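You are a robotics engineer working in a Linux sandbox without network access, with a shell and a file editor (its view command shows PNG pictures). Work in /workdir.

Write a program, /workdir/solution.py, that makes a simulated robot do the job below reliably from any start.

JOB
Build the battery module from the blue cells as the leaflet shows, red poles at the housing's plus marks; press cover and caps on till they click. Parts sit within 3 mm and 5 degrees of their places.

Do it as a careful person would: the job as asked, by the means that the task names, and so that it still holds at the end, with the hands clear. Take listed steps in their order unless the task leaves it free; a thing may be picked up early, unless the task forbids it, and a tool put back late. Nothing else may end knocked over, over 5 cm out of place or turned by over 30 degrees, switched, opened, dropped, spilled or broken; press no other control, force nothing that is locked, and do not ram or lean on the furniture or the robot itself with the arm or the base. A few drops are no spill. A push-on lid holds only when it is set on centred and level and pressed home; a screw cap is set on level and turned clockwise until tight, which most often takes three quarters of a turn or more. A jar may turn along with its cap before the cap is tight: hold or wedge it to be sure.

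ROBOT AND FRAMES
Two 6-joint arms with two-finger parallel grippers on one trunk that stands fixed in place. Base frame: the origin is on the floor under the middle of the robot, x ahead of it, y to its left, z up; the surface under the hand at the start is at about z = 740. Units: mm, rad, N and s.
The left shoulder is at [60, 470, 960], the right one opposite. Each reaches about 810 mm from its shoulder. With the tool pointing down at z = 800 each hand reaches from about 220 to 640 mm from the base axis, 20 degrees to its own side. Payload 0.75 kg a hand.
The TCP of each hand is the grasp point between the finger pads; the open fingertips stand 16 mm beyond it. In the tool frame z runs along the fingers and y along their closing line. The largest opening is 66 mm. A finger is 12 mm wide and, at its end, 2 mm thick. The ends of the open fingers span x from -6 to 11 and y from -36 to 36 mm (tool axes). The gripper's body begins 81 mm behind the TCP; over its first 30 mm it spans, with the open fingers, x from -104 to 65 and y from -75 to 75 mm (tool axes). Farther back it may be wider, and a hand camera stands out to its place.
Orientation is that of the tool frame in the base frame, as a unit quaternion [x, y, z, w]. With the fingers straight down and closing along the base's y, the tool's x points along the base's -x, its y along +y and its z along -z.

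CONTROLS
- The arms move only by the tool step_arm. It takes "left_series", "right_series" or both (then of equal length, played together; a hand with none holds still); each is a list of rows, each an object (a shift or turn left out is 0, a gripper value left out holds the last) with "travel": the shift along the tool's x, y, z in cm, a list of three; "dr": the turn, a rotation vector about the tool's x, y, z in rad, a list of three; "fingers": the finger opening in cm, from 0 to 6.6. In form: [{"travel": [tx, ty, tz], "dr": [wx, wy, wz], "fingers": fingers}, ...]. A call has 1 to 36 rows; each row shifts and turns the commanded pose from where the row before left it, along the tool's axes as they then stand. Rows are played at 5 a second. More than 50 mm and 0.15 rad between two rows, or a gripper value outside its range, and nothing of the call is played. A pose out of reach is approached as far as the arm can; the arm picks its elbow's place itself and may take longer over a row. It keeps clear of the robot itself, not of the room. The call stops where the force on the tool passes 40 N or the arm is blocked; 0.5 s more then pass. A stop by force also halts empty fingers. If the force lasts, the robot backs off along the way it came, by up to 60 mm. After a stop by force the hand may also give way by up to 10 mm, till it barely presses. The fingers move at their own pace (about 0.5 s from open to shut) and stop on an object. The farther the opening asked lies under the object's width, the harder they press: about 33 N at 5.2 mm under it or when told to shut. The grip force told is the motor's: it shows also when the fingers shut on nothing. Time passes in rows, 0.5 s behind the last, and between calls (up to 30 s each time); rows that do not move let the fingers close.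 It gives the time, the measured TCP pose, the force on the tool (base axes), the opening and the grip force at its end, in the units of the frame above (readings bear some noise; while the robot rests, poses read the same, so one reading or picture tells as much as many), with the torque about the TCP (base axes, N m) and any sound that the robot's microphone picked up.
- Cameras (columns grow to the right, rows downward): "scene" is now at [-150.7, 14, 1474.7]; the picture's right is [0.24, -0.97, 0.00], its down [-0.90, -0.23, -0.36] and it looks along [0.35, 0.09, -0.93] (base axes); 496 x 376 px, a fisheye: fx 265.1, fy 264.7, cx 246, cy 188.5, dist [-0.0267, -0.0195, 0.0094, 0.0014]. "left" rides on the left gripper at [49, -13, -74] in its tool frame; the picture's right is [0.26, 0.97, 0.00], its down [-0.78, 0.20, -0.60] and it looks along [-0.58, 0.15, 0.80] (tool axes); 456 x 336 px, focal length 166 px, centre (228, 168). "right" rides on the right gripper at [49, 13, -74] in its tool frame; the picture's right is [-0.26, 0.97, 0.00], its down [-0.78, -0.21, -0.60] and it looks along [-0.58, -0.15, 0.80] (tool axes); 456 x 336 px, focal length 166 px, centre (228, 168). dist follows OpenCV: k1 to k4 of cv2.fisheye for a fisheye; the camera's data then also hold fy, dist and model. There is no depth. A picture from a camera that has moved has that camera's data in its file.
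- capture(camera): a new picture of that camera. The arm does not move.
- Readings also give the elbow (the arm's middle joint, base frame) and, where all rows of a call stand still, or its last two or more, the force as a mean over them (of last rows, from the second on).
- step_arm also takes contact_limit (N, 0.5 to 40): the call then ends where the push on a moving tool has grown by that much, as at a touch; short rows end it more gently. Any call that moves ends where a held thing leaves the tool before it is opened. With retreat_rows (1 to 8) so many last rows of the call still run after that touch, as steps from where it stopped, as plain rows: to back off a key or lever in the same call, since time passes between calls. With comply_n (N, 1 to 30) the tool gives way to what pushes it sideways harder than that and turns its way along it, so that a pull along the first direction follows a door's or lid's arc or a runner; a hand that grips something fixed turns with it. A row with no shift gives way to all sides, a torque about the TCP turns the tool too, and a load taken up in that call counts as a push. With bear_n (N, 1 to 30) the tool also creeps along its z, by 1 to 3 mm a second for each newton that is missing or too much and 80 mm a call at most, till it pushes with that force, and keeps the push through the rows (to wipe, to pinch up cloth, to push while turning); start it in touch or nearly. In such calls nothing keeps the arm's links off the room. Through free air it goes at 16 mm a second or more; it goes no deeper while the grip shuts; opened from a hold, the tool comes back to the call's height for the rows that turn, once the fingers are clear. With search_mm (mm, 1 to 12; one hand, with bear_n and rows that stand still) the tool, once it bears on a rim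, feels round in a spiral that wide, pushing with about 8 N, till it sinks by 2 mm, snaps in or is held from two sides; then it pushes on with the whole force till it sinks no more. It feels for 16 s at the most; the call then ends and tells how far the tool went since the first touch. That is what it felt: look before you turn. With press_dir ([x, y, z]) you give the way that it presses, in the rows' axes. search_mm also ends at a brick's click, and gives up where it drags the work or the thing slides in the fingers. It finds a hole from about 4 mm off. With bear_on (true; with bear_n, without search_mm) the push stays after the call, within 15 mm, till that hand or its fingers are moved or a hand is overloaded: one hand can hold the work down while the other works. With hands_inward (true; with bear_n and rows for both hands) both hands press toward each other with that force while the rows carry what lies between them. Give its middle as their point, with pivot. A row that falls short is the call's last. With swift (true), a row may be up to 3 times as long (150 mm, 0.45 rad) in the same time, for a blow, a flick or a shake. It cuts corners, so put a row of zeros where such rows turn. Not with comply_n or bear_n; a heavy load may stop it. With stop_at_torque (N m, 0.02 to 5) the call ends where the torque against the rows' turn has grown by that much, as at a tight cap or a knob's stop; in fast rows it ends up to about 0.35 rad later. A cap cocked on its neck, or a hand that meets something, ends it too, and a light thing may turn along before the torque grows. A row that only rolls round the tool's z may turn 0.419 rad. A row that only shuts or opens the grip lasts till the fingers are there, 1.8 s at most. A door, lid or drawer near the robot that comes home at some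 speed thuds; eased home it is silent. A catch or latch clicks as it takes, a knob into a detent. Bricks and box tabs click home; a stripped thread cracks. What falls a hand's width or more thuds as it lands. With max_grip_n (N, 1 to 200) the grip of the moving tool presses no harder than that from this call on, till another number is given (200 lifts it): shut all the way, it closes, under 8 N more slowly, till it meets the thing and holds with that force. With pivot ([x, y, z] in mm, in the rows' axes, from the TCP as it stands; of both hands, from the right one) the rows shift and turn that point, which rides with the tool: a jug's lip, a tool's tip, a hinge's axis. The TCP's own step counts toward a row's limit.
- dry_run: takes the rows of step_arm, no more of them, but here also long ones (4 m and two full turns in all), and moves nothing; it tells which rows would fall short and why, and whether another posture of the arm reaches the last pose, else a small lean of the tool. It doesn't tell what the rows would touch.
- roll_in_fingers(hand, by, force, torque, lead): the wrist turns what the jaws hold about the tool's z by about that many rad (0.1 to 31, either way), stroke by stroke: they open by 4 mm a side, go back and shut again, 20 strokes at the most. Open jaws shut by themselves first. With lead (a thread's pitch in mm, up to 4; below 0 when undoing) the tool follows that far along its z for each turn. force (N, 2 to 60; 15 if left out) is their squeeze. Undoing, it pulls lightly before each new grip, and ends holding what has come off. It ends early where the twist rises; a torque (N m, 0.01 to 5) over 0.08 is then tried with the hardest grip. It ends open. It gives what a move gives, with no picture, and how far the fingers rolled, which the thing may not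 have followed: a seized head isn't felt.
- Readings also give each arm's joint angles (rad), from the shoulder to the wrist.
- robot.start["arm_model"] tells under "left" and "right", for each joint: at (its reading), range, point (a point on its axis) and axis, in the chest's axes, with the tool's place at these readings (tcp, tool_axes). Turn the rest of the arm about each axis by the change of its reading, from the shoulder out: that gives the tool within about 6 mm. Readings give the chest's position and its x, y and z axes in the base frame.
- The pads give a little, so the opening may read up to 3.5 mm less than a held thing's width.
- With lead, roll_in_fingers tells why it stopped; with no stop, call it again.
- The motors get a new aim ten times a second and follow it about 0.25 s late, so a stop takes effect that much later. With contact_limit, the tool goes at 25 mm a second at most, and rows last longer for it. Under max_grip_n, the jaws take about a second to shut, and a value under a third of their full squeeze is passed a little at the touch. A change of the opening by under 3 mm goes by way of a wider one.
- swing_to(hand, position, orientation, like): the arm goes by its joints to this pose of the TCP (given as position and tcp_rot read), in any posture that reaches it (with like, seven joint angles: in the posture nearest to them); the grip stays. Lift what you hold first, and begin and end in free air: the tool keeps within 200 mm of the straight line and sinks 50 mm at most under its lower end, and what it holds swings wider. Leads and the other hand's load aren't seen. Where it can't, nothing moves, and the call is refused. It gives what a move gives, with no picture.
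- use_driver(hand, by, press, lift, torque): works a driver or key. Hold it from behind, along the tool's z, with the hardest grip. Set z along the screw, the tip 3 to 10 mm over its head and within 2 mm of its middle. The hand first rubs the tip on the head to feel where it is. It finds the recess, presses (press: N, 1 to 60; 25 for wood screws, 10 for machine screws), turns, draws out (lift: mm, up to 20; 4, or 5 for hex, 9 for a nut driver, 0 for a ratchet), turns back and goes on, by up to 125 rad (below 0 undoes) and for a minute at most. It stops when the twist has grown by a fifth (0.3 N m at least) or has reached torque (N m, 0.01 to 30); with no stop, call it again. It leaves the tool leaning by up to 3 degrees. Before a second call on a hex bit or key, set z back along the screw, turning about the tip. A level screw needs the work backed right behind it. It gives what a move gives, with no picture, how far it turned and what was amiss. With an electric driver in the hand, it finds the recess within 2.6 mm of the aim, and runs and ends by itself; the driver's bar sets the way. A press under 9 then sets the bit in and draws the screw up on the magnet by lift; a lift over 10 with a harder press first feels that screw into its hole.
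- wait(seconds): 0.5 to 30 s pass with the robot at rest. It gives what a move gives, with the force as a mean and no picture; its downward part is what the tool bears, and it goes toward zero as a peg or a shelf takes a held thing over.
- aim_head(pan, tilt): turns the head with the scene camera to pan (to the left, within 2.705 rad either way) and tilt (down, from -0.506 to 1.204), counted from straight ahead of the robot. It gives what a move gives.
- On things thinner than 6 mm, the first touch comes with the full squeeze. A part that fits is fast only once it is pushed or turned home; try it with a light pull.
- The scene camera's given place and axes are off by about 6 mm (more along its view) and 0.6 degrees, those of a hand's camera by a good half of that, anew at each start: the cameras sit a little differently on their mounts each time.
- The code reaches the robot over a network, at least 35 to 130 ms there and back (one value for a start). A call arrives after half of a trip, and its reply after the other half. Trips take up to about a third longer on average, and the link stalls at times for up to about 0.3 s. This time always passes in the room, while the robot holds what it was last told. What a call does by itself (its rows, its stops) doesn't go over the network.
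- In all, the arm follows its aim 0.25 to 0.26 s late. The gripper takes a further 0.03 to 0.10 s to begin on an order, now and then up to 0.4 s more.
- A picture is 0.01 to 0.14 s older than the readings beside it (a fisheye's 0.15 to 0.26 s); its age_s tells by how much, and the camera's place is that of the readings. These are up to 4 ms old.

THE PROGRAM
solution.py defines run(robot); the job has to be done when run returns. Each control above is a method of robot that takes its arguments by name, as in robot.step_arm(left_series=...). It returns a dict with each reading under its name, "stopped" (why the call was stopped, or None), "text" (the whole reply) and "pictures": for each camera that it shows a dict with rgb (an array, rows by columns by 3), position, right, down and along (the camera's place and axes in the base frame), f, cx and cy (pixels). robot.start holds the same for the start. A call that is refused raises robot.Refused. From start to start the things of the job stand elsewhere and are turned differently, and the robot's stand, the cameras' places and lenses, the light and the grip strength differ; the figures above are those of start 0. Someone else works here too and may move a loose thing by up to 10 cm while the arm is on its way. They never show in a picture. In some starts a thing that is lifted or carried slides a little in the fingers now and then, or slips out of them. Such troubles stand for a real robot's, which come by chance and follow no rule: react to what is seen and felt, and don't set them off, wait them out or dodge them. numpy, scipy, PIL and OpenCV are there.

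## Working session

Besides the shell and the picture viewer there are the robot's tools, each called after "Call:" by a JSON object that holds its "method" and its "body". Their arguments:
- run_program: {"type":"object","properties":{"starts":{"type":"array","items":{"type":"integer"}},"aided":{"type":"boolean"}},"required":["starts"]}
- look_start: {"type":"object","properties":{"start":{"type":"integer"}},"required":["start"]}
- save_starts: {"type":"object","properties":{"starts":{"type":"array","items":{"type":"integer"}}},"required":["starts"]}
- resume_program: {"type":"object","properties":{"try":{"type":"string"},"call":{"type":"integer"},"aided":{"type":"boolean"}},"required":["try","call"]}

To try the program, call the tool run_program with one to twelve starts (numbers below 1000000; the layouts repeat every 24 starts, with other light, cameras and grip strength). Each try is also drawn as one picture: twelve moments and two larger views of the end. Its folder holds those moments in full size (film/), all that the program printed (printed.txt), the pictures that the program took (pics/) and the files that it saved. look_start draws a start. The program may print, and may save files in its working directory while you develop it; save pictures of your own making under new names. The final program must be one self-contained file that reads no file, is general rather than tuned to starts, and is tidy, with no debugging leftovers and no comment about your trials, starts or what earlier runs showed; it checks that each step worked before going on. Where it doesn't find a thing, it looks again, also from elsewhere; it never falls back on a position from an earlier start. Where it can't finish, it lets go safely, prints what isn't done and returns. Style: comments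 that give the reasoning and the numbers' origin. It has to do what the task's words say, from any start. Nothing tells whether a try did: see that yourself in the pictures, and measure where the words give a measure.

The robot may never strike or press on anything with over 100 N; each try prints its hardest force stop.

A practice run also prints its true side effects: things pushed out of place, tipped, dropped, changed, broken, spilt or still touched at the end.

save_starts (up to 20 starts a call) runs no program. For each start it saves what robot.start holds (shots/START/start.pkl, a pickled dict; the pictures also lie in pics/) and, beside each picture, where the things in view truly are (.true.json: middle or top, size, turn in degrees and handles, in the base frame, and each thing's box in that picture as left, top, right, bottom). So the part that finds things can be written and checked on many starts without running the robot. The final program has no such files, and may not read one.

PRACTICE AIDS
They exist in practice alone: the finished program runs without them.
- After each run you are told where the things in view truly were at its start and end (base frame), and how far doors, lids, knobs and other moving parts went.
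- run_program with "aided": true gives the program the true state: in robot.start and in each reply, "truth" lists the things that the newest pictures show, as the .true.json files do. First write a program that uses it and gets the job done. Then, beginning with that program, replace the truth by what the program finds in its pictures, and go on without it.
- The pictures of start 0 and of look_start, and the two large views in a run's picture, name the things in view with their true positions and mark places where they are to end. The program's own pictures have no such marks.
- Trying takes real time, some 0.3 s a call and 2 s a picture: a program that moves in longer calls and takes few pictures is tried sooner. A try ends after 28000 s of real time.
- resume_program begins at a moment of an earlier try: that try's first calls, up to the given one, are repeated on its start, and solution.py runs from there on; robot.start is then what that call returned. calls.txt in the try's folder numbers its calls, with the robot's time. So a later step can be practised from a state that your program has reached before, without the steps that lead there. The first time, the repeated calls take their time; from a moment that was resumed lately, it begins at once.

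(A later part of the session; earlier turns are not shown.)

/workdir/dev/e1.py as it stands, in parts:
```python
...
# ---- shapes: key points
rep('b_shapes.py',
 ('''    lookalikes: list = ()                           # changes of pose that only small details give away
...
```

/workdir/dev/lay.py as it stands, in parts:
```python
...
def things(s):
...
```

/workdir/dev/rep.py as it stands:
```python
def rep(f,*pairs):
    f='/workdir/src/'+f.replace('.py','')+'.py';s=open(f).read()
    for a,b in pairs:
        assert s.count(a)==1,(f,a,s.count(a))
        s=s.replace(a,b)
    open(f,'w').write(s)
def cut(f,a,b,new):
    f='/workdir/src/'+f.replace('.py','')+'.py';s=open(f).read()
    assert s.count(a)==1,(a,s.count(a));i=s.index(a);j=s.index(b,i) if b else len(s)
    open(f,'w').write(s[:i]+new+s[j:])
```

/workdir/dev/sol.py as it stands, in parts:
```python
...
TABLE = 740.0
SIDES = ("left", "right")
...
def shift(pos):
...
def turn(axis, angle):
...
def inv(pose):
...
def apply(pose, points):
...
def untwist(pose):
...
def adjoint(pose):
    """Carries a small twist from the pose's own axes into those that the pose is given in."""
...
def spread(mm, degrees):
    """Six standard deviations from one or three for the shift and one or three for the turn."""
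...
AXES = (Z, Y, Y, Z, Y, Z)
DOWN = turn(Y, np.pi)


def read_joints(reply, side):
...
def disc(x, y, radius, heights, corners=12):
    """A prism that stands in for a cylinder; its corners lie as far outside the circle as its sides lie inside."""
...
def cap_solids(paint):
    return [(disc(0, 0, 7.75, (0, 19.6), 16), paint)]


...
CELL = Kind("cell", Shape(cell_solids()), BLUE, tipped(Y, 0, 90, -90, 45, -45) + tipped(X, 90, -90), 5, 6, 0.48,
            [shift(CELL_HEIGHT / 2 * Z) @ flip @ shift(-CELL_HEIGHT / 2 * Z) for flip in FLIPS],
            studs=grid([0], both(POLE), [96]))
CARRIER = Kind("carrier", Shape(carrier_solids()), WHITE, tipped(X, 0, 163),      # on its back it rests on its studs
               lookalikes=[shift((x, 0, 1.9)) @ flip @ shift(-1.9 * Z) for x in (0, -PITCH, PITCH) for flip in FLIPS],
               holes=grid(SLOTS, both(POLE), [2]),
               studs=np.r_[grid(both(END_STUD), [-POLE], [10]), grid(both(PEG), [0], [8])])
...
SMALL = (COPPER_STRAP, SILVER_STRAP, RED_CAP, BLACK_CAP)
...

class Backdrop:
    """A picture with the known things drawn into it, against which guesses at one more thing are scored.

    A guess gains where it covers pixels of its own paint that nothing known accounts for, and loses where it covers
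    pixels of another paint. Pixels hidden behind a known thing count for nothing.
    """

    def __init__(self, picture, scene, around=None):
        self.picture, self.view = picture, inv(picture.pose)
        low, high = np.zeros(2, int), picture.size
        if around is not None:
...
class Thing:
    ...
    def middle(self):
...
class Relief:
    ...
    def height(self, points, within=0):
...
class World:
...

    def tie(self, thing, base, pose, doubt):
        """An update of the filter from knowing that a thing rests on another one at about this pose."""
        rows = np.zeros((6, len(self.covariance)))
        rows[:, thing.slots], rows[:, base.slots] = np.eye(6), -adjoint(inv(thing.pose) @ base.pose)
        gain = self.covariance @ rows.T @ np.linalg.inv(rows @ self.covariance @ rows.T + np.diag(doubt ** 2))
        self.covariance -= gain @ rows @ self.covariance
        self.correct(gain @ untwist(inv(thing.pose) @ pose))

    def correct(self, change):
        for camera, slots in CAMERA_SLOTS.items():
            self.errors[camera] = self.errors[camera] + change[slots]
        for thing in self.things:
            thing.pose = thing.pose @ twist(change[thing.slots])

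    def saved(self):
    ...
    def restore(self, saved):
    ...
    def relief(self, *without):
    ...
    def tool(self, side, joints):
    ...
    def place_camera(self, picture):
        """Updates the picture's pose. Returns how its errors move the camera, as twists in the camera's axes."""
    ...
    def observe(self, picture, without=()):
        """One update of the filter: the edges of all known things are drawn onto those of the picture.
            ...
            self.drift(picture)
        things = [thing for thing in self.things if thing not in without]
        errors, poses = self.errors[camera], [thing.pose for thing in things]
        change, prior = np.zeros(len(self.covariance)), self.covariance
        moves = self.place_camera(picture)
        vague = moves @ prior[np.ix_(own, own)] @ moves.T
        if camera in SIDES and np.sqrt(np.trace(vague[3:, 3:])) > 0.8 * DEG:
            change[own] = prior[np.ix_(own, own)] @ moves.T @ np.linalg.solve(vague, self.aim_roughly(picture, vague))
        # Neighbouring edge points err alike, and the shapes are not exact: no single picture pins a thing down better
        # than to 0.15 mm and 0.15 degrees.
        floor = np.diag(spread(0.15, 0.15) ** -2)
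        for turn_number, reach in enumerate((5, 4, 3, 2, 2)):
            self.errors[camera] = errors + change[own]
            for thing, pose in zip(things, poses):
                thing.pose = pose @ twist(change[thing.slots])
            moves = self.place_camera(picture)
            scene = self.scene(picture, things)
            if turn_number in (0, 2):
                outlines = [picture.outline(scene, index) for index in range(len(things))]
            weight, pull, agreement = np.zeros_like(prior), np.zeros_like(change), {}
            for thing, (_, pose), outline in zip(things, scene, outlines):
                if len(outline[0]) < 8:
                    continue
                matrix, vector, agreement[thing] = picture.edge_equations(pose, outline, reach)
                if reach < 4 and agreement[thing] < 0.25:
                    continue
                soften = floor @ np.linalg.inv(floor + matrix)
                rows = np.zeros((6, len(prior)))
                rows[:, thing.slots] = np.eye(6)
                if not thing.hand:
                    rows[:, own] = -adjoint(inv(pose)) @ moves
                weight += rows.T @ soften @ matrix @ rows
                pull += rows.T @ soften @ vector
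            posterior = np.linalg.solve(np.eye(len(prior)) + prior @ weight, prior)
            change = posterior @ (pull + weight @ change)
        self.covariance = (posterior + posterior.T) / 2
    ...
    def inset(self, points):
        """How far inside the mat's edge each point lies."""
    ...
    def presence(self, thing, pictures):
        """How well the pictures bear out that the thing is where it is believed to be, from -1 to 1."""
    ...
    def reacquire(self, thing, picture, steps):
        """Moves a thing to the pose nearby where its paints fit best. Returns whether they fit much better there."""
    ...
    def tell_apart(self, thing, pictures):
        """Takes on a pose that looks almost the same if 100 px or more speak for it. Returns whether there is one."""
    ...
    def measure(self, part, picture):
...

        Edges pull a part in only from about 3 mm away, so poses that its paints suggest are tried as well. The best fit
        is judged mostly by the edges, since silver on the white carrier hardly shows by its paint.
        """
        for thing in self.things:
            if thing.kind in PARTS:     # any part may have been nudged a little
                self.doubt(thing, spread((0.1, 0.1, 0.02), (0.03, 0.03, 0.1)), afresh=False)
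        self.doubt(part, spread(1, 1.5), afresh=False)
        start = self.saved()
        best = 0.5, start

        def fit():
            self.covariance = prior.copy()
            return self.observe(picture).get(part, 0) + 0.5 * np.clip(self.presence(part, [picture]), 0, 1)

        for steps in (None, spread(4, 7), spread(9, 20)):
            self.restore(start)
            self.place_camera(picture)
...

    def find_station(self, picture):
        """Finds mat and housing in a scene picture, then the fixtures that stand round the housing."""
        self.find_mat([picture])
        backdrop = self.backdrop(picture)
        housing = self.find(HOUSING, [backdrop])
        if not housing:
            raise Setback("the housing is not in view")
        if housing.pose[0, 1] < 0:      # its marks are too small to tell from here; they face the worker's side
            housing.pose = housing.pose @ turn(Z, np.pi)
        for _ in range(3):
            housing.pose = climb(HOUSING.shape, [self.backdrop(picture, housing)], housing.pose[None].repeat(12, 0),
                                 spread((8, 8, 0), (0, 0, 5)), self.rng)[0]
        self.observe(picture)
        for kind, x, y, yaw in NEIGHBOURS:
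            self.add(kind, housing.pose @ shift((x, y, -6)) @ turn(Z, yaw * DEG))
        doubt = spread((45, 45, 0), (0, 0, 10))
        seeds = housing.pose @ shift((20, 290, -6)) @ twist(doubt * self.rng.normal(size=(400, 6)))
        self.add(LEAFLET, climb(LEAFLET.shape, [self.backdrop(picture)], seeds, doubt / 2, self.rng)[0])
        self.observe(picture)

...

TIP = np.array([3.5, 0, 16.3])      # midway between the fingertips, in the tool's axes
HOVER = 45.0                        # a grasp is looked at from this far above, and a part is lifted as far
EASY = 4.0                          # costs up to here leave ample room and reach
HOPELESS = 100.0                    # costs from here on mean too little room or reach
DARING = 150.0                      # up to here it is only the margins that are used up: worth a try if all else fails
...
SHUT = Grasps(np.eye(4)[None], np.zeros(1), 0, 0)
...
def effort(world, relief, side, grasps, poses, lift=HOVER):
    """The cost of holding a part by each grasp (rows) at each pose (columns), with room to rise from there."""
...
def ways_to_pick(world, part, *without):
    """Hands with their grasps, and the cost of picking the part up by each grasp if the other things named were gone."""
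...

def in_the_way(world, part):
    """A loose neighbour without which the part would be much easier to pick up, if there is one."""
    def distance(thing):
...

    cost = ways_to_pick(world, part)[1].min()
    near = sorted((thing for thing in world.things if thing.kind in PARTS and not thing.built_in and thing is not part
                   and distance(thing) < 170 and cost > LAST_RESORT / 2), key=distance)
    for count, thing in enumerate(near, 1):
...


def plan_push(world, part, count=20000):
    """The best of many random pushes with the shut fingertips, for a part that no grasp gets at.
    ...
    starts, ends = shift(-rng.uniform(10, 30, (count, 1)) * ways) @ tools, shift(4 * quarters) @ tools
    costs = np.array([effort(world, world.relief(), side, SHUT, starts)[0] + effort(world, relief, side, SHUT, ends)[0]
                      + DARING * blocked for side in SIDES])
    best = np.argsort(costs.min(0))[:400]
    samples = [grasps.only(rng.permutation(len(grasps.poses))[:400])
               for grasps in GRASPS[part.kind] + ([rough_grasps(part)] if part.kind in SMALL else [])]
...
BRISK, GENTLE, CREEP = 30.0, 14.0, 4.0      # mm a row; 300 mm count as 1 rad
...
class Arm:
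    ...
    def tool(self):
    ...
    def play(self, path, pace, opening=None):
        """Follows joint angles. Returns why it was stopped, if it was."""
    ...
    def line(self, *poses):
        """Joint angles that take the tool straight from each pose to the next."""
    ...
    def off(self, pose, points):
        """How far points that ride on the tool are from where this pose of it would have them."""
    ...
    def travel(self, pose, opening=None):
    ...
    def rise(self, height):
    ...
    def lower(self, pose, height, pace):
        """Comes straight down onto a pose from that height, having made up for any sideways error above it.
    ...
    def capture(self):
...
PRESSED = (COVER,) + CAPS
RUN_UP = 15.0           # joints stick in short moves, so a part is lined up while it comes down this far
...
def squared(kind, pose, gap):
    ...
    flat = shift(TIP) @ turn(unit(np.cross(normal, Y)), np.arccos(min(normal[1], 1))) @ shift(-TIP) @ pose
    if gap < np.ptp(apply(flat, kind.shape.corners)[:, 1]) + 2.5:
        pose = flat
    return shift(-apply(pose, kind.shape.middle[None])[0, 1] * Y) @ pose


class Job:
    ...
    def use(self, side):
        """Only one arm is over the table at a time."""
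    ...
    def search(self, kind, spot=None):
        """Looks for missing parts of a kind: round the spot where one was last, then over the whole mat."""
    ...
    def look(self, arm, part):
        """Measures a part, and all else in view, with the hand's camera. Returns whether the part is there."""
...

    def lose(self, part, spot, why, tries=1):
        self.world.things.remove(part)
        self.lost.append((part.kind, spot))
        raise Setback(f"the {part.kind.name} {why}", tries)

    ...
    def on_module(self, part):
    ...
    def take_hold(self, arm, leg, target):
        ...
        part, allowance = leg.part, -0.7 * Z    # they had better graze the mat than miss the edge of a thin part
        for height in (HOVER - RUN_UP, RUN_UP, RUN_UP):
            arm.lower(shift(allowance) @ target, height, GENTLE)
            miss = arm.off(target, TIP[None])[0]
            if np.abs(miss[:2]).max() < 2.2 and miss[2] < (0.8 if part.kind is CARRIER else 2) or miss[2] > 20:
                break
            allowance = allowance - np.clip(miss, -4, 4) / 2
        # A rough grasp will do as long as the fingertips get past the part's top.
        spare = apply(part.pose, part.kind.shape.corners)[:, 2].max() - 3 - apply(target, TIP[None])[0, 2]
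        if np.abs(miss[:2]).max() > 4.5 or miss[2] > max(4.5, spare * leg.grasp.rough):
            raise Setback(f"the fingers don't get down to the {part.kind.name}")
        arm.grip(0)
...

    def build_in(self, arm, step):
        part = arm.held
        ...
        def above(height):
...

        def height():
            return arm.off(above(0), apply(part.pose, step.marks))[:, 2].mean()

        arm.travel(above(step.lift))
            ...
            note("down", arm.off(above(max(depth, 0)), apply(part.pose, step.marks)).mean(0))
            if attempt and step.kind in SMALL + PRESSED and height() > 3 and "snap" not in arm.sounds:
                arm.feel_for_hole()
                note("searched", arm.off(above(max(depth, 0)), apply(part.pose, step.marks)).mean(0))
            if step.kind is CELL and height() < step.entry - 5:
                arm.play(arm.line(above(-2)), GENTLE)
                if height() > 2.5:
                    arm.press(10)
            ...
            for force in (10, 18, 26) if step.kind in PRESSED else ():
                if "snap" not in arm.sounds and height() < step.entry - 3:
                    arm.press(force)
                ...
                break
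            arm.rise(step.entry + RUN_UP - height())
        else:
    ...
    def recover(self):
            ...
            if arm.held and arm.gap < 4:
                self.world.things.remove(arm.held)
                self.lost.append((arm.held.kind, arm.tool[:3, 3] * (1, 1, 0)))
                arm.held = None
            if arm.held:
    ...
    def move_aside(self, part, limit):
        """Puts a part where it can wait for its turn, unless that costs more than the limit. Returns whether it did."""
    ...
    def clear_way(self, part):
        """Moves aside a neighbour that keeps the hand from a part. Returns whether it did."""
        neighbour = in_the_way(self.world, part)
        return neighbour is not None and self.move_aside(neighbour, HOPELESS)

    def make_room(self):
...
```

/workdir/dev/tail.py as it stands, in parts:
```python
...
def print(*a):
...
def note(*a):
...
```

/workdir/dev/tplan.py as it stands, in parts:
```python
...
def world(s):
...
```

```bash
cd /workdir/dev; cat > /tmp/e.py <<'EOF'
from rep import *
rep('b_shapes',("disc(0, 0, 7.75, (0, 19.6), 16)","disc(0, 0, 7.6, (0, 19.6), 16)"))
rep('d_world',
('''        # Neighbouring edge points err alike, and the shapes are not exact: no single picture pins a thing down better
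        # than to 0.15 mm and 0.15 degrees.
        floor = np.diag(spread(0.15, 0.15) ** -2)
''',''),
('''                soften = floor @ np.linalg.inv(floor + matrix)
''','''                soften = np.linalg.inv(np.eye(6) + matrix @ picture.vagueness(thing.kind.shape, pose))
'''))
rep('c_pictures',
('''

class Backdrop:''','''
    def vagueness(self, shape, pose):
        """The covariance of a pose that no number of edge points gets rid of, since neighbouring ones err alike.

        That is 0.15 mm and 0.15 degrees, and along the view as much as makes the outline 0.3 px wider or narrower.
        """
        sight = shape.middle - inv(pose)[:3, 3]
        along = np.r_[sight * np.linalg.norm(sight) * 0.3 / (self.focal[0] * shape.radius), 0, 0, 0]
        return np.diag(spread(0.15, 0.15) ** 2) + np.outer(along, along)


class Backdrop:'''))
cut('d_world','        start = self.saved()\n        best = 0.5, start','    def find_station','''        start, believed = self.saved(), part.pose
        best = 0, start

        def fit(prior):
            self.covariance = prior.copy()
            return self.observe(picture).get(part, 0) + 0.5 * np.clip(self.presence(part, [picture]), 0, 1)

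        def possible():
            """A held part can slide between the jaws but not through them; a loose one is on the mat."""
            if part.hand:
                return abs(apply(part.pose @ inv(believed), TIP[None])[0, 1]) < 4
            return self.inset(part.middle) > 0

        for steps in (None, spread(4, 7), spread(9, 20)):
            self.restore(start)
            self.place_camera(picture)
            # A small loose part has so few edges that other things could pass for it, unless its paints speak for it.
            unsettled = best[0] < 0.75 and (part.hand or part.kind not in SMALL)
            if steps is None or self.reacquire(part, picture, steps) or unsettled:
                prior = self.covariance
                score = fit(prior)
                if steps is None and score < 0.5:       # the first fit may only have brought the right edges in reach
                    score = fit(prior)
                enough = 0.3 if part.hand and steps is None else 0.5    # the jaws' gap already vouches for a held part
                if score > max(best[0], enough) and possible():
                    best = score + 0.05, self.saved()
            if steps is not None and best[0] > 0.9:
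                break
        self.restore(best[1])
        self.place_camera(picture)
        for _ in range(2):
            if best[1] is not start and part.kind.lookalikes and not part.hand and self.tell_apart(part, [picture]):
                self.observe(picture)
        return best[1] is not start

''')
rep('e_plans',
("TIP = np.array([3.5, 0, 16.3])      # midway between the fingertips, in the tool's axes\n",""),
('''def in_the_way(world, part):
    """A loose neighbour without which the part would be much easier to pick up, if there is one."""''','''def in_the_way(world, part, cost):
    """A loose neighbour without which picking the part up would cost much less, if there is one."""'''),
('''    cost = ways_to_pick(world, part)[1].min()
''',''),
('''    costs = np.array([effort(world, world.relief(), side, SHUT, starts)[0] + effort(world, relief, side, SHUT, ends)[0]
                      + DARING * blocked for side in SIDES])
''','''    costs = np.array([effort(world, world.relief(), side, SHUT, starts)[0] + effort(world, relief, side, SHUT, ends)[0]
                      for side in SIDES])
    costs = np.where(costs < DARING, costs + DARING * blocked, np.inf)
'''))
rep('a_geometry',("DOWN = turn(Y, np.pi)\n","DOWN = turn(Y, np.pi)\nTIP = np.array([3.5, 0, 16.3])      # midway between the fingertips, in the tool's axes\n"))
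rep('g_job',
('''    if gap < np.ptp(apply(flat, kind.shape.corners)[:, 1]) + 2.5:
        pose = flat
    return shift(-apply(pose, kind.shape.middle[None])[0, 1] * Y) @ pose
''','''    if gap > np.ptp(apply(flat, kind.shape.corners)[:, 1]) + 2.5:
        return pose
    return shift(-apply(flat, kind.shape.middle[None])[0, 1] * Y) @ flat
'''),
('''    def lose(self, part, spot, why, tries=1):
        self.world.things.remove(part)
        self.lost.append((part.kind, spot))
''','''    def forget(self, part, spot):
        """Drops a part from the world; it is looked for anew, round the spot, before anything else is done."""
        self.world.things.remove(part)
        self.lost.append((part.kind, spot))

    def lose(self, part, spot, why, tries=1):
        self.forget(part, spot)
'''),
('''                self.world.things.remove(arm.held)
                self.lost.append((arm.held.kind, arm.tool[:3, 3] * (1, 1, 0)))
''','''                self.forget(arm.held, arm.tool[:3, 3] * (1, 1, 0))
'''),
('''        for height in (HOVER - RUN_UP, RUN_UP, RUN_UP):
            arm.lower(shift(allowance) @ target, height, GENTLE)
            miss = arm.off(target, TIP[None])[0]
            if np.abs(miss[:2]).max() < 2.2 and miss[2] < (0.8 if part.kind is CARRIER else 2) or miss[2] > 20:
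                break
            allowance = allowance - np.clip(miss, -4, 4) / 2
        # A rough grasp will do as long as the fingertips get past the part's top.
        spare = apply(part.pose, part.kind.shape.corners)[:, 2].max() - 3 - apply(target, TIP[None])[0, 2]
        if np.abs(miss[:2]).max() > 4.5 or miss[2] > max(4.5, spare * leg.grasp.rough):
''','''        depth = apply(part.pose, part.kind.shape.corners)[:, 2].max() - apply(target, TIP[None])[0, 2]
        for _ in range(3):
            arm.lower(shift(allowance) @ target, min(depth + RUN_UP, HOVER), 2 * CREEP)
            miss = arm.off(target, TIP[None])[0]
            if np.abs(miss[:2]).max() < 2.2 and miss[2] < (0.8 if part.kind is CARRIER else 2) or miss[2] > 20:
                break
            allowance = allowance - np.clip(miss, -4, 4) / 2
        # A rough grasp will do as long as the fingertips get past the part's top.
        if np.abs(miss[:2]).max() > 4.5 or miss[2] > max(4.5, (depth - 3) * leg.grasp.rough):
'''),
('''        def height():
            return arm.off(above(0), apply(part.pose, step.marks))[:, 2].mean()
''','''        def miss():
            return arm.off(above(0), apply(part.pose, step.marks)).mean(0)
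'''),
("step.kind in SMALL + PRESSED and height() > 3","step.kind in SMALL + PRESSED and miss()[2] > 3"),
("step.kind is CELL and height() < step.entry - 5","step.kind is CELL and miss()[2] < step.entry - 5"),
("if height() > 2.5:","if miss()[2] > 2.5:"),
("""if "snap" not in arm.sounds and height() < step.entry - 3:""","""if "snap" not in arm.sounds and miss()[2] < step.entry - 3 and np.hypot(*miss()[:2]) < 3.5:"""),
("step.entry + RUN_UP - height()","step.entry + RUN_UP - miss()[2]"),
('''        """Moves aside a neighbour that keeps the hand from a part. Returns whether it did."""
        neighbour = in_the_way(self.world, part)
        return neighbour is not None and self.move_aside(neighbour, HOPELESS)
''','''        """Moves aside a neighbour that keeps the hand from a part, or else pushes the part. Returns whether it did."""
        cost = ways_to_pick(self.world, part)[1].min()
        neighbour = in_the_way(self.world, part, cost)
        if neighbour is not None and self.move_aside(neighbour, HOPELESS):
            return True
        if cost >= HOPELESS and not self.on_module(part):
            new_cost, *push = plan_push(self.world, part)
            note("PUSH", part.kind.name, part.middle, cost, new_cost)
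            if new_cost < cost - 5:
                self.push(part, *push)
                return True
        return False
'''),
('''    def build_in(self, arm, step):''','''    def push(self, part, side, start, end):
        """Pushes a part over the mat with the shut fingertips; it has run into something if they lag by 15 mm."""
        arm, planned = self.use(side), part.middle
        arm.travel(shift(HOVER * Z) @ start, 0)
        if not self.look(arm, part) or np.linalg.norm(part.middle - planned) > 10:
            self.lose(part, planned, "is not where it was")
        arm.lower(start, HOVER - RUN_UP, 2 * CREEP)
        for share in (0, 1 / 3, 2 / 3, 1):
            pose = shift(share * (end - start)[:3, 3]) @ start
            if share:
                arm.lower(pose, 0, 2 * CREEP)
            if np.abs(arm.off(pose, TIP[None])).max() > 15:
                break
        self.world.mishaps.append(start)        # should it not have helped, another push is tried next
        self.forget(part, part.middle + (arm.tool - start)[:3, 3])
        arm.lower(shift(HOVER * Z) @ arm.tool, -HOVER, GENTLE)

    def build_in(self, arm, step):'''))
EOF
PYTHONPATH=. python3 /tmp/e.py; cat ../src/*.py > sol.py; cat tlook.py
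```

```text
import sys,time
from snap import *
# offline: every saved look again with World.measure; prints the ones that fail or are far off
fs=[f for pat in sys.argv[1].split(',') for f in sorted(glob.glob(f'/workdir/runs/{pat}/snap*.pkl'))][::int(sys.argv[2]) if len(sys.argv)>2 else 1]
R=[]
for f in fs:
    s,w,p,part=load(f);e0=error(s,w,p,part)[1];seen=[];ob=w.observe
    w.observe=lambda p:(seen.append(ob(p)),seen[-1])[1]
    t=time.time();ok=w.measure(part,p);q,e=error(s,w,p,part);pr=w.presence(part,[p])
    R.append((part.kind.name,bool(part.hand),ok,e,time.time()-t))
    if not ok or np.abs(e).max()>3 or len(seen)>1: print(f[-15:-4],part.kind.name,part.hand,ok,'e0',e0,'e',e,'ag',np.array([a.get(part,-1) for a in seen])*10,'pr %.2f'%pr,flush=True)
for k in sorted({r[:2] for r in R}):
    E=np.array([r[3] for r in R if r[:2]==k and r[2] and np.abs(r[3]).max()<6]);print(k,len(E),'mean',E.mean(0),'sd',E.std(0))
print('time',np.mean([r[4] for r in R]))
```

```bash
cd /workdir/dev; cat > /tmp/e.py <<'EOF'
from rep import *
cut('g_job','    def push(self, part, side','    def build_in','''    def push(self, part, side, start, end):
        """Pushes a part over the mat with the shut fingertips; it has run into something if they lag by 15 mm."""
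        arm = self.use(side)
        self.world.mishaps.append(start)        # should this push not help, another one is tried next
        arm.travel(shift(HOVER * Z) @ start, 0)
        self.world.observe(arm.capture())
        arm.lower(start, HOVER - RUN_UP, 2 * CREEP)
        for share in (0.1, 0.4, 0.7, 1):
            pose = shift(share * (end - start)[:3, 3]) @ start
            if arm.play(arm.line(pose), 2 * CREEP) or np.abs(arm.off(pose, TIP[None])).max() > 15:
                break
        self.forget(part, part.middle + (arm.tool - start)[:3, 3])
        arm.rise(HOVER)

''')
EOF
PYTHONPATH=. python3 /tmp/e.py; cat ../src/*.py > sol.py; export OMP_NUM_THREADS=1; (timeout 560 python3 tlook.py 021_start199,021_start200,021_start194,021_start205 > /tmp/a.txt & timeout 560 python3 tlook.py 021_start197,021_start214,021_start215 > /tmp/b.txt; wait); cat /tmp/a.txt /tmp/b.txt | cut -c1-170
```

```text
199/snap007 cell None True e0 [-0.1  0.7 -0.2] e [-0.6  0.9  0.8] ag [9.4 9.6] pr 1.33
199/snap020 cell left True e0 [-0.2 -0.9  0. ] e [5.4 4.3 0.7] ag [7.6 7.7] pr 1.05
199/snap021 cell left True e0 [-6.8 -0.2 -2.8] e [ 0.5 -0.7 -1.7] ag [7.2 8.3] pr 1.32
199/snap029 cell None True e0 [-0.5 -0.8  2.5] e [-0.8 -0.6  2.5] ag [8. 8.] pr 1.67
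199/snap040 cell left True e0 [-1.   0.9  2.8] e [0.2 1.  3.1] ag [8.3] pr 1.54
199/snap043 cell None True e0 [ 0.9 -1.4 -0.1] e [ 0.3  0.1 -0.4] ag [7.6 7.9] pr 1.26
199/snap087 silver strap right True e0 [ 0.2  0.5 -0.9] e [ 0.1 -0.7  0.1] ag [5.3 4.1 3.5] pr 0.05
199/snap088 silver strap right True e0 [-0.2 -0.6 -0.5] e [16.  -0.6 14.6] ag [3.3 3.6 3.4 5. ] pr 0.11
199/snap094 silver strap left True e0 [ 0.6 -0.9  0.7] e [ 0.4 -0.7  0.7] ag [7.1 6.2 3.7] pr -0.03
199/snap095 silver strap left False e0 [-10.   10.7  -4.1] e [-10.   10.7  -4.1] ag [2.4 2.3 6.1 3.9] pr -0.28
199/snap096 silver strap left True e0 [-6.1  0.9 -0.4] e [-5.8  0.4 -0.5] ag [4.7 3.9 0.7] pr 0.30
199/snap097 silver strap left False e0 [-24.3   9.9  -3.8] e [-24.3   9.9  -3.8] ag [1.  1.2 0.9 1.9] pr 0.11
199/snap098 silver strap left False e0 [  9.3 -24.   -0.4] e [  9.3 -24.   -0.4] ag [0.2 0.2 6.9 6. ] pr -0.61
199/snap099 silver strap None True e0 [ 8.7 -8.4  3.3] e [ 0.3 -0.1  0.4] ag [1.9 4.1 9. ] pr 0.84
199/snap103 silver strap left True e0 [-1.4 -0.3 -1.3] e [-1.4 -0.1 -0.6] ag [6.5 4.1 1.1] pr 0.10
199/snap118 black cap None True e0 [-1.2 -0.7 -0.3] e [-1.8 -0.1 -0.5] ag [10.   9.8] pr 0.92
200/snap035 cell None True e0 [ 0.1 -1.3 -0.4] e [-0.3 -0.7 -0.2] ag [8.8 8.7] pr 1.54
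200/snap040 cell None True e0 [-0.6  1.3  0.6] e [-0.4  0.8  0.3] ag [8.5 8.6] pr 1.04
200/snap051 copper strap None True e0 [ 0.4 -0.4  0.6] e [ 0.3 -0.3  0.5] ag [8.5 8.3] pr 0.88
200/snap053 copper strap right True e0 [-3.7 -0.2 -0.1] e [-3.1  0.6 -1.1] ag [7.1] pr 0.42
200/snap054 copper strap right True e0 [-3.1  0.5 -1.8] e [-3.   0.6 -1.3] ag [6.1] pr 0.62
200/snap055 copper strap right True e0 [-2.8  1.  -1.3] e [-3.4  0.7 -1.2] ag [7.5] pr 0.52
200/snap056 copper strap right True e0 [-3.1  0.7 -1.1] e [ 2.3 -0.   1.1] ag [5.3 6.9] pr 0.71
200/snap058 copper strap None True e0 [-0.7 -0.1  0.8] e [-0.   0.3  0.9] ag [9.  8.6] pr 0.96
200/snap081 silver strap left True e0 [ 0.2 -0.3  0.1] e [-0.7  0.2 -0.2] ag [6.8 1.3] pr 0.34
200/snap083 silver strap None False e0 [ 336.3 -151.4 -104.6] e [ 336.3 -151.4 -104.6] ag [  0.   0. -10. -10.] pr -0.68
200/snap103 black cap None True e0 [ 0.1 -0.4 -0.3] e [-0.5  0.2 -0.7] ag [9.3 8.9] pr 0.93
200/snap114 black cap left True e0 [ 1.8  0.5 -3.5] e [ 0.9  0.1 -3.4] ag [8.9] pr 0.60
200/snap115 black cap left True e0 [ 0.6 -0.2 -5.3] e [ 0.8  0.2 -4.8] ag [9.3] pr 0.69
200/snap116 black cap None True e0 [-0.3  0.7 -5.1] e [ 0.2  1.  -4.8] ag [8.1] pr 0.67
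194/snap011 cell right True e0 [ 0.1 -0.1  0.3] e [ 0.6  0.4 -0.7] ag [6.5 3.6 3.7] pr -0.24
194/snap018 cell None True e0 [-1.1 -0.9 -0.8] e [-0.7 -0.6 -0.6] ag [8.7 8.4] pr 0.89
194/snap068 cell None True e0 [-0.3  1.2  0.7] e [-1.5  1.1  0.7] ag [7.7 7.8] pr 1.76
194/snap110 silver strap right True e0 [-3.   0.8  0.1] e [-1.8  1.2  0.2] ag [8.2 3.2] pr 0.00
194/snap111 silver strap right True e0 [-0.9  1.4 -0.4] e [-0.3  1.5  0.4] ag [6.4 3.7 1.3] pr 0.12
194/snap116 silver strap right True e0 [0.4 0.9 0.9] e [0.2 0.7 0.6] ag [6.1 1.9 2.8] pr 0.01
205/snap002 red cap left True e0 [ 0.1 -2.3 -0.3] e [ 0.5 -0.9  0.3] ag [8.6 8.1] pr 0.90
205/snap017 cell None True e0 [0.2 0.6 0.6] e [-0.2  0.6  0.6] ag [7.1 7.6] pr 1.52
('black cap', False) 8 mean [-0.7  0.3 -1.5] sd [0.8 0.5 1.4]
('black cap', True) 14 mean [-0.3  0.1 -1.1] sd [0.9 0.7 1.7]
('carrier', False) 8 mean [-0.1  0.   0.2] sd [0.2 0.4 0.6]
('carrier', True) 11 mean [ 0.2 -0.1  0.1] sd [0.4 0.6 0.6]
('cell', False) 69 mean [-0.   0.3  0.2] sd [0.7 0.8 0.8]
('cell', True) 129 mean [ 0.   0.2 -0.2] sd [0.9 0.8 0.9]
('copper strap', False) 30 mean [-0.2  0.5  0.2] sd [0.6 0.6 0.9]
('copper strap', True) 49 mean [-0.4  0.3 -0.2] sd [1.  0.7 0.9]
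('cover', False) 6 mean [-0.6  0.   0.4] sd [0.3 0.5 0.3]
('cover', True) 6 mean [-0.7  0.1  0. ] sd [0.3 0.6 0.5]
('red cap', False) 8 mean [-0.2  0.3 -0.3] sd [0.4 0.5 1.1]
('red cap', True) 8 mean [-0.4  0.4 -0.2] sd [0.7 0.7 1.3]
('silver strap', False) 19 mean [-0.1  0.   0.3] sd [0.6 0.5 0.7]
('silver strap', True) 33 mean [-0.4  0.2  0.4] sd [1.2 0.5 1. ]
time 0.31275933611185913
197/snap004 silver strap None True e0 [-1.  -3.7  0.5] e [ 0.6 -1.   0.3] ag [9.9 9.2] pr 0.97
197/snap009 cell None True e0 [ 0.5 -0.7 -0.5] e [ 0.2 -0.2  0.3] ag [9.5 9.6] pr 0.92
197/snap059 cell None True e0 [-3.7 -5.6  5. ] e [ 0.1 -1.4  1.9] ag [0.1 5.7] pr 1.54
197/snap063 cell None True e0 [ 0.3 -0.8 -0.1] e [ 0.1 -0.4  0.2] ag [7.1 6.8] pr 1.59
197/snap066 cell None True e0 [ 0.4  1.  -0.2] e [ 0.2  0.6 -0.1] ag [8.5 8.7] pr 1.09
197/snap072 cell None True e0 [-2.2  1.1 -0.7] e [-1.2  1.7  0.2] ag [7.9 8.1] pr 0.86
197/snap083 copper strap None True e0 [-0.3  1.  -0.2] e [ 0.2  0.4 -0.2] ag [ 9.8 10. ] pr 0.95
197/snap093 copper strap None True e0 [ 0.2  0.4 -0.2] e [0.7 0.4 0.1] ag [9.8 9.2] pr 0.93
197/snap105 copper strap None True e0 [-4.3 -1.  -0.2] e [-1.6  2.1  3.2] ag [2.8 3.  7. ] pr 0.93
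197/snap106 copper strap None True e0 [-1.7  2.1  3.5] e [-0.3  0.6  0.4] ag [5.5 5.5] pr 0.96
197/snap107 copper strap None True e0 [-0.4 -0.3  0.2] e [ 0.1  0.6 -0.2] ag [5.3 5.5] pr 0.96
197/snap117 silver strap None False e0 [nan nan nan] e [nan nan nan] ag [  0.1   0.  -10.  -10. ] pr -0.68
197/snap125 silver strap right True e0 [ 0.2  0.3 -0.8] e [ 0.4  0.4 -0.4] ag [8.5 0. ] pr 0.22
214/snap005 cell right True e0 [ 1.2 -0.8 -0. ] e [-1.7 -0.4 -1. ] ag [6.6 6.2 6.3] pr 0.84
214/snap015 cell left True e0 [ 1.6 -0.9  8.8] e [ 0.9 -0.3 -0.5] ag [5.4 8.4] pr 1.35
214/snap016 cell None True e0 [ 1.2 -1.5 -1. ] e [ 0.9 -0.3 -0.7] ag [8.2 8.2] pr 1.37
214/snap026 cell None True e0 [-0.   1.9  2.1] e [0.6 0.9 1.2] ag [8.5 8.5] pr 1.69
214/snap039 cell None True e0 [-1.3  3.2 -1. ] e [0.3 1.4 0.8] ag [7.6 8.1] pr 1.72
214/snap043 cell None True e0 [3.2 2.6 0.1] e [1.1 1.  0.2] ag [8.5 8.7] pr 0.81
214/snap054 cell None True e0 [0.8 1.4 2.8] e [1.9 0.6 3.8] ag [7.9] pr 1.22
214/snap056 cell left True e0 [1.5 0.9 6.4] e [ 1.4 -0.8  7.4] ag [6.6] pr 1.45
214/snap057 cell None True e0 [ 1.5 -2.3  7.4] e [ 2.4 -2.   0.5] ag [0.7 7.2] pr 1.71
214/snap069 copper strap None True e0 [ 1.3 -1.3  0.5] e [ 0.4 -1.4  0.7] ag [6.9 6.8] pr 0.96
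214/snap096 silver strap right True e0 [-0.4 -0.  -0.9] e [ 0.1 -0.8 -0.2] ag [6.7 6.3 6.5] pr 0.04
214/snap110 red cap None True e0 [-0.7  0.5 -0.3] e [-1.   1.1  4.4] ag [8.1 9. ] pr 0.89
214/snap115 red cap left True e0 [ 1.4 -0.  -6.1] e [ 0.3 -0.  -0.2] ag [0.6 0.6 7.4] pr 0.79
215/snap002 copper strap None True e0 [0.3 0.7 0.5] e [1.2 0.4 0.1] ag [7.9 7.8] pr 0.90
215/snap003 copper strap right True e0 [ 0.4 -0.5 -2.5] e [ 0.3  0.1 -0.3] ag [8.2 8.2] pr 0.46
215/snap019 cell left True e0 [-0.4 -0.7 -0.1] e [ 0.1 -0.2 -0.5] ag [5.9 4.9 5.9] pr -0.08
215/snap041 cell left True e0 [-0.6 -1.1 -0.8] e [-0.6  1.1 -1.6] ag [6.8 6.1] pr 1.57
215/snap044 cell None True e0 [-1.2  0.4 -0.3] e [-1.6 -0.3 -0.4] ag [8.7 8.8] pr 1.79
215/snap050 carrier None True e0 [70.4  2.7  1.1] e [-0.1 -0.   0.1] ag [0.  0.  5.  5.2 7.3] pr 0.92
215/snap077 copper strap right True e0 [ 2.1  0.  -0.4] e [ 0.3  0.5 -0.4] ag [7.2 8.9] pr 0.90
215/snap084 silver strap left True e0 [-0.   1.5  0.6] e [0.3 0.8 0.9] ag [5.8 0.3 0.5] pr 0.20
215/snap102 red cap None True e0 [-0.5  0.5 -3.3] e [-0.1  0.7 -3. ] ag [9.6] pr 0.93
('black cap', False) 6 mean [-0.1 -0.  -0.8] sd [0.7 0.5 0.9]
('black cap', True) 6 mean [-0.1  0.5 -0.6] sd [0.8 0.6 0.7]
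('carrier', False) 9 mean [0.  0.2 0.4] sd [0.3 0.7 0.7]
('carrier', True) 12 mean [0.4 0.2 0.4] sd [0.4 0.7 0.6]
('cell', False) 69 mean [0.3 0.  0.1] sd [0.8 0.8 0.9]
('cell', True) 101 mean [ 0.1  0.1 -0.2] sd [0.7 0.6 0.8]
('copper strap', False) 35 mean [-0.1  0.2  0.2] sd [0.5 0.7 0.8]
('copper strap', True) 49 mean [-0.2  0.2 -0.4] sd [0.6 0.7 0.9]
('cover', False) 6 mean [-0.3  0.1  0.7] sd [0.3 0.6 0.4]
('cover', True) 8 mean [-0.5 -0.1  0.1] sd [0.9 0.6 0.5]
('red cap', False) 10 mean [-0.2  0.3 -0.6] sd [0.4 0.7 2. ]
('red cap', True) 14 mean [-0.5  0.3 -0.5] sd [0.7 0.7 1. ]
('silver strap', False) 16 mean [ 0.3 -0.1  0.4] sd [0.5 0.8 0.8]
('silver strap', True) 22 mean [ 0.1 -0.  -0.2] sd [0.6 0.8 0.6]
time 0.2935535352524013
```

```bash
cd /workdir/dev; cat > /tmp/e.py <<'EOF'
from rep import *
cut('d_world','    def tie(self, thing','    def correct(self','''    def update(self, rows, misses, doubt):
        gain = self.covariance @ rows.T @ np.linalg.inv(rows @ self.covariance @ rows.T + np.diag(doubt ** 2))
        self.covariance -= gain @ rows @ self.covariance
        self.correct(gain @ misses)

    def tie(self, thing, base, pose, doubt):
        """An update of the filter from knowing that a thing rests on another one at about this pose."""
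        rows = np.zeros((6, len(self.covariance)))
        rows[:, thing.slots], rows[:, base.slots] = np.eye(6), -adjoint(inv(thing.pose) @ base.pose)
        self.update(rows, untwist(inv(thing.pose) @ pose), doubt)

    def settle(self, part):
        """Likewise from knowing that a part with nothing else under it touches the mat with its lowest corner."""
        shape, up = part.kind.shape, part.pose[2, :3]
        lowest = shape.corners[(shape.corners @ up).argmin()]
        height = lowest @ up + part.pose[2, 3] - TABLE
        if 1 < abs(height) < 10 and (self.relief(part).height(apply(part.pose, shape.spots)) == TABLE).all():
            rows = np.zeros((1, len(self.covariance)))
            rows[0, part.slots] = np.r_[up, np.cross(lowest, up)]
            self.update(rows, [-height], np.array([0.7]))

''')
cut('d_world','        def possible():','        for steps in (None, spread(4, 7)','''        def doubtfulness():
            """A held part slides a little between the jaws, but never through them; a loose one is on the mat."""
            if not part.hand:
                return 2 * (self.inset(part.middle) < 0)
            slide = apply(part.pose @ inv(believed), TIP[None])[0] - TIP
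            return 2 * (abs(slide[1]) > 4) + 0.01 * np.linalg.norm(slide)

''')
rep('d_world',
('''            return self.observe(picture).get(part, 0) + 0.5 * np.clip(self.presence(part, [picture]), 0, 1)

''','''            agreement = self.observe(picture).get(part, 0)
            return agreement + 0.5 * np.clip(self.presence(part, [picture]), 0, 1) - doubtfulness()

'''),
("if score > max(best[0], enough) and possible():","if score > max(best[0], enough):"),
('''        for _ in range(2):
            if best[1] is not start and part.kind.lookalikes and not part.hand and self.tell_apart(part, [picture]):
                self.observe(picture)
        return best[1] is not start
''','''        if best[1] is not start and not part.hand:
            for _ in range(2):
                if part.kind.lookalikes and self.tell_apart(part, [picture]):
                    self.observe(picture)
            self.settle(part)
        return best[1] is not start
'''))
EOF
PYTHONPATH=. python3 /tmp/e.py; cat ../src/*.py > sol.py; export OMP_NUM_THREADS=1; (timeout 560 python3 tlook.py 021_start199,021_start200,021_start194,021_start205,020_start16[12] > /tmp/a.txt & timeout 560 python3 tlook.py 021_start197,021_start214,021_start215,020_start178,020_start191 > /tmp/b.txt; wait); cat > flt.py <<'EOF'
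import sys,re
for l in sys.stdin:
    m=re.search(r' e \[(.*?)\]',l)
    if not m or 'False e0' in l or max(abs(float(x)) for x in m[1].split())>2.5: print(l[:170].rstrip())
EOF
cat /tmp/a.txt /tmp/b.txt | python3 flt.py
```

```text
199/snap020 cell left True e0 [-0.2 -0.9  0. ] e [5.4 4.3 0.7] ag [7.6 7.7] pr 1.05
199/snap040 cell left True e0 [-1.   0.9  2.8] e [0.2 1.  3.1] ag [8.3] pr 1.54
199/snap095 silver strap left False e0 [-10.   10.7  -4.1] e [-10.   10.7  -4.1] ag [2.4 2.3 6.1 3.9] pr -0.28
199/snap096 silver strap left True e0 [-6.1  0.9 -0.4] e [-5.8  0.4 -0.5] ag [4.7 3.9 0.7] pr 0.30
199/snap097 silver strap left False e0 [-24.3   9.9  -3.8] e [-24.3   9.9  -3.8] ag [1.  1.2 0.9 1.9] pr 0.11
199/snap098 silver strap left False e0 [  9.3 -24.   -0.4] e [  9.3 -24.   -0.4] ag [0.2 0.2 6.9 6. ] pr -0.61
200/snap053 copper strap right True e0 [-3.7 -0.2 -0.1] e [-3.1  0.6 -1.1] ag [7.1] pr 0.42
200/snap054 copper strap right True e0 [-3.1  0.5 -1.8] e [-3.   0.6 -1.3] ag [6.1] pr 0.62
200/snap055 copper strap right True e0 [-2.8  1.  -1.3] e [-3.4  0.7 -1.2] ag [7.5] pr 0.52
200/snap083 silver strap None False e0 [ 336.3 -151.4 -104.6] e [ 336.3 -151.4 -104.6] ag [  0.   0. -10. -10.] pr -0.68
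200/snap114 black cap left True e0 [ 1.8  0.5 -3.5] e [ 0.9  0.1 -3.4] ag [8.9] pr 0.60
200/snap115 black cap left True e0 [ 0.6 -0.2 -5.3] e [ 0.8  0.2 -4.8] ag [9.3] pr 0.69
200/snap116 black cap None True e0 [-0.3  0.7 -5.1] e [ 0.2  1.  -4.8] ag [8.1] pr 0.67
161/snap039 cell None False e0 [ 86.7 -16.4   0.3] e [ 86.7 -16.4   0.3] ag [  0.   0.   0. -10.] pr -1.91
162/snap065 copper strap None True e0 [ 3.   0.3 -0.9] e [ 3.6  0.  -0.7] ag [5.5] pr 0.66
('black cap', False) 12 mean [-0.4  0.2 -1.1] sd [0.8 0.6 1.3]
('black cap', True) 18 mean [-0.4  0.2 -1. ] sd [0.9 0.7 1.5]
('carrier', False) 12 mean [-0.2  0.1  0.5] sd [0.4 0.4 0.7]
('carrier', True) 17 mean [-0.1 -0.1  0.2] sd [0.6 0.5 0.6]
('cell', False) 106 mean [-0.   0.2  0.1] sd [0.7 0.7 0.8]
('cell', True) 189 mean [-0.   0.1 -0.2] sd [0.8 0.7 0.9]
('copper strap', False) 52 mean [-0.1  0.4  0.2] sd [0.7 0.6 0.8]
('copper strap', True) 87 mean [-0.3  0.4 -0.2] sd [0.9 0.7 0.9]
('cover', False) 10 mean [-0.3  0.3  0.4] sd [0.5 0.6 0.3]
('cover', True) 10 mean [-0.5  0.3  0.2] sd [0.4 0.7 0.5]
('red cap', False) 14 mean [-0.2  0.5 -0.5] sd [0.4 0.4 0.8]
('red cap', True) 14 mean [-0.2  0.4 -0.2] sd [0.6 0.8 1.1]
('silver strap', False) 29 mean [-0.   0.1  0.3] sd [0.7 0.6 0.6]
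('silver strap', True) 48 mean [-0.3  0.3  0.3] sd [1.  0.6 0.9]
time 0.28090230151891327
197/snap117 silver strap None False e0 [nan nan nan] e [nan nan nan] ag [  0.1   0.  -10.  -10. ] pr -0.68
214/snap054 cell None True e0 [0.8 1.4 2.8] e [1.7 0.8 3.2] ag [7.9] pr 1.23
214/snap056 cell left True e0 [1.5 0.9 6.4] e [ 1.4 -0.8  7.4] ag [6.6] pr 1.45
215/snap102 red cap None True e0 [-0.5  0.5 -3.3] e [-0.1  0.7 -3. ] ag [9.6] pr 0.93
178/snap042 cell None True e0 [-1.8 -0.1 -1.2] e [-3.  -1.1 -0.4] ag [8.7 9.2] pr 0.85
178/snap064 carrier None True e0 [-3.   2.1 30. ] e [0.4 0.2 2.6] ag [0.8 0.8 9. ] pr 0.91
191/snap002 copper strap right True e0 [ 4.9 -2.3  1.4] e [ 3.3 -1.2  2. ] ag [7.9 8.2] pr 0.52
('black cap', False) 12 mean [-0.1  0.2 -0.6] sd [0.6 0.6 0.7]
('black cap', True) 12 mean [-0.2  0.7 -0.8] sd [0.7 0.6 0.7]
('carrier', False) 15 mean [0.1 0.2 0.5] sd [0.3 0.5 0.8]
('carrier', True) 20 mean [0.2 0.2 0.5] sd [0.5 0.6 0.6]
('cell', False) 114 mean [0.2 0.1 0.1] sd [0.9 0.8 0.8]
('cell', True) 166 mean [ 0.2  0.1 -0.2] sd [0.7 0.7 0.8]
('copper strap', False) 57 mean [0.1 0.1 0.2] sd [0.6 0.7 0.7]
('copper strap', True) 81 mean [ 0.1  0.1 -0.3] sd [0.7 0.7 0.9]
('cover', False) 12 mean [-0.2  0.1  0.7] sd [0.3 0.5 0.4]
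('cover', True) 14 mean [-0.3  0.   0.2] sd [0.8 0.6 0.5]
('red cap', False) 16 mean [ 0.1  0.5 -0.7] sd [0.5 0.7 1. ]
('red cap', True) 22 mean [-0.2  0.2 -0.8] sd [0.7 0.7 1.1]
('silver strap', False) 26 mean [0.4 0.  0.3] sd [0.6 0.7 0.8]
('silver strap', True) 38 mean [ 0.1  0.  -0. ] sd [0.5 0.7 0.6]
time 0.2676730898302509
```

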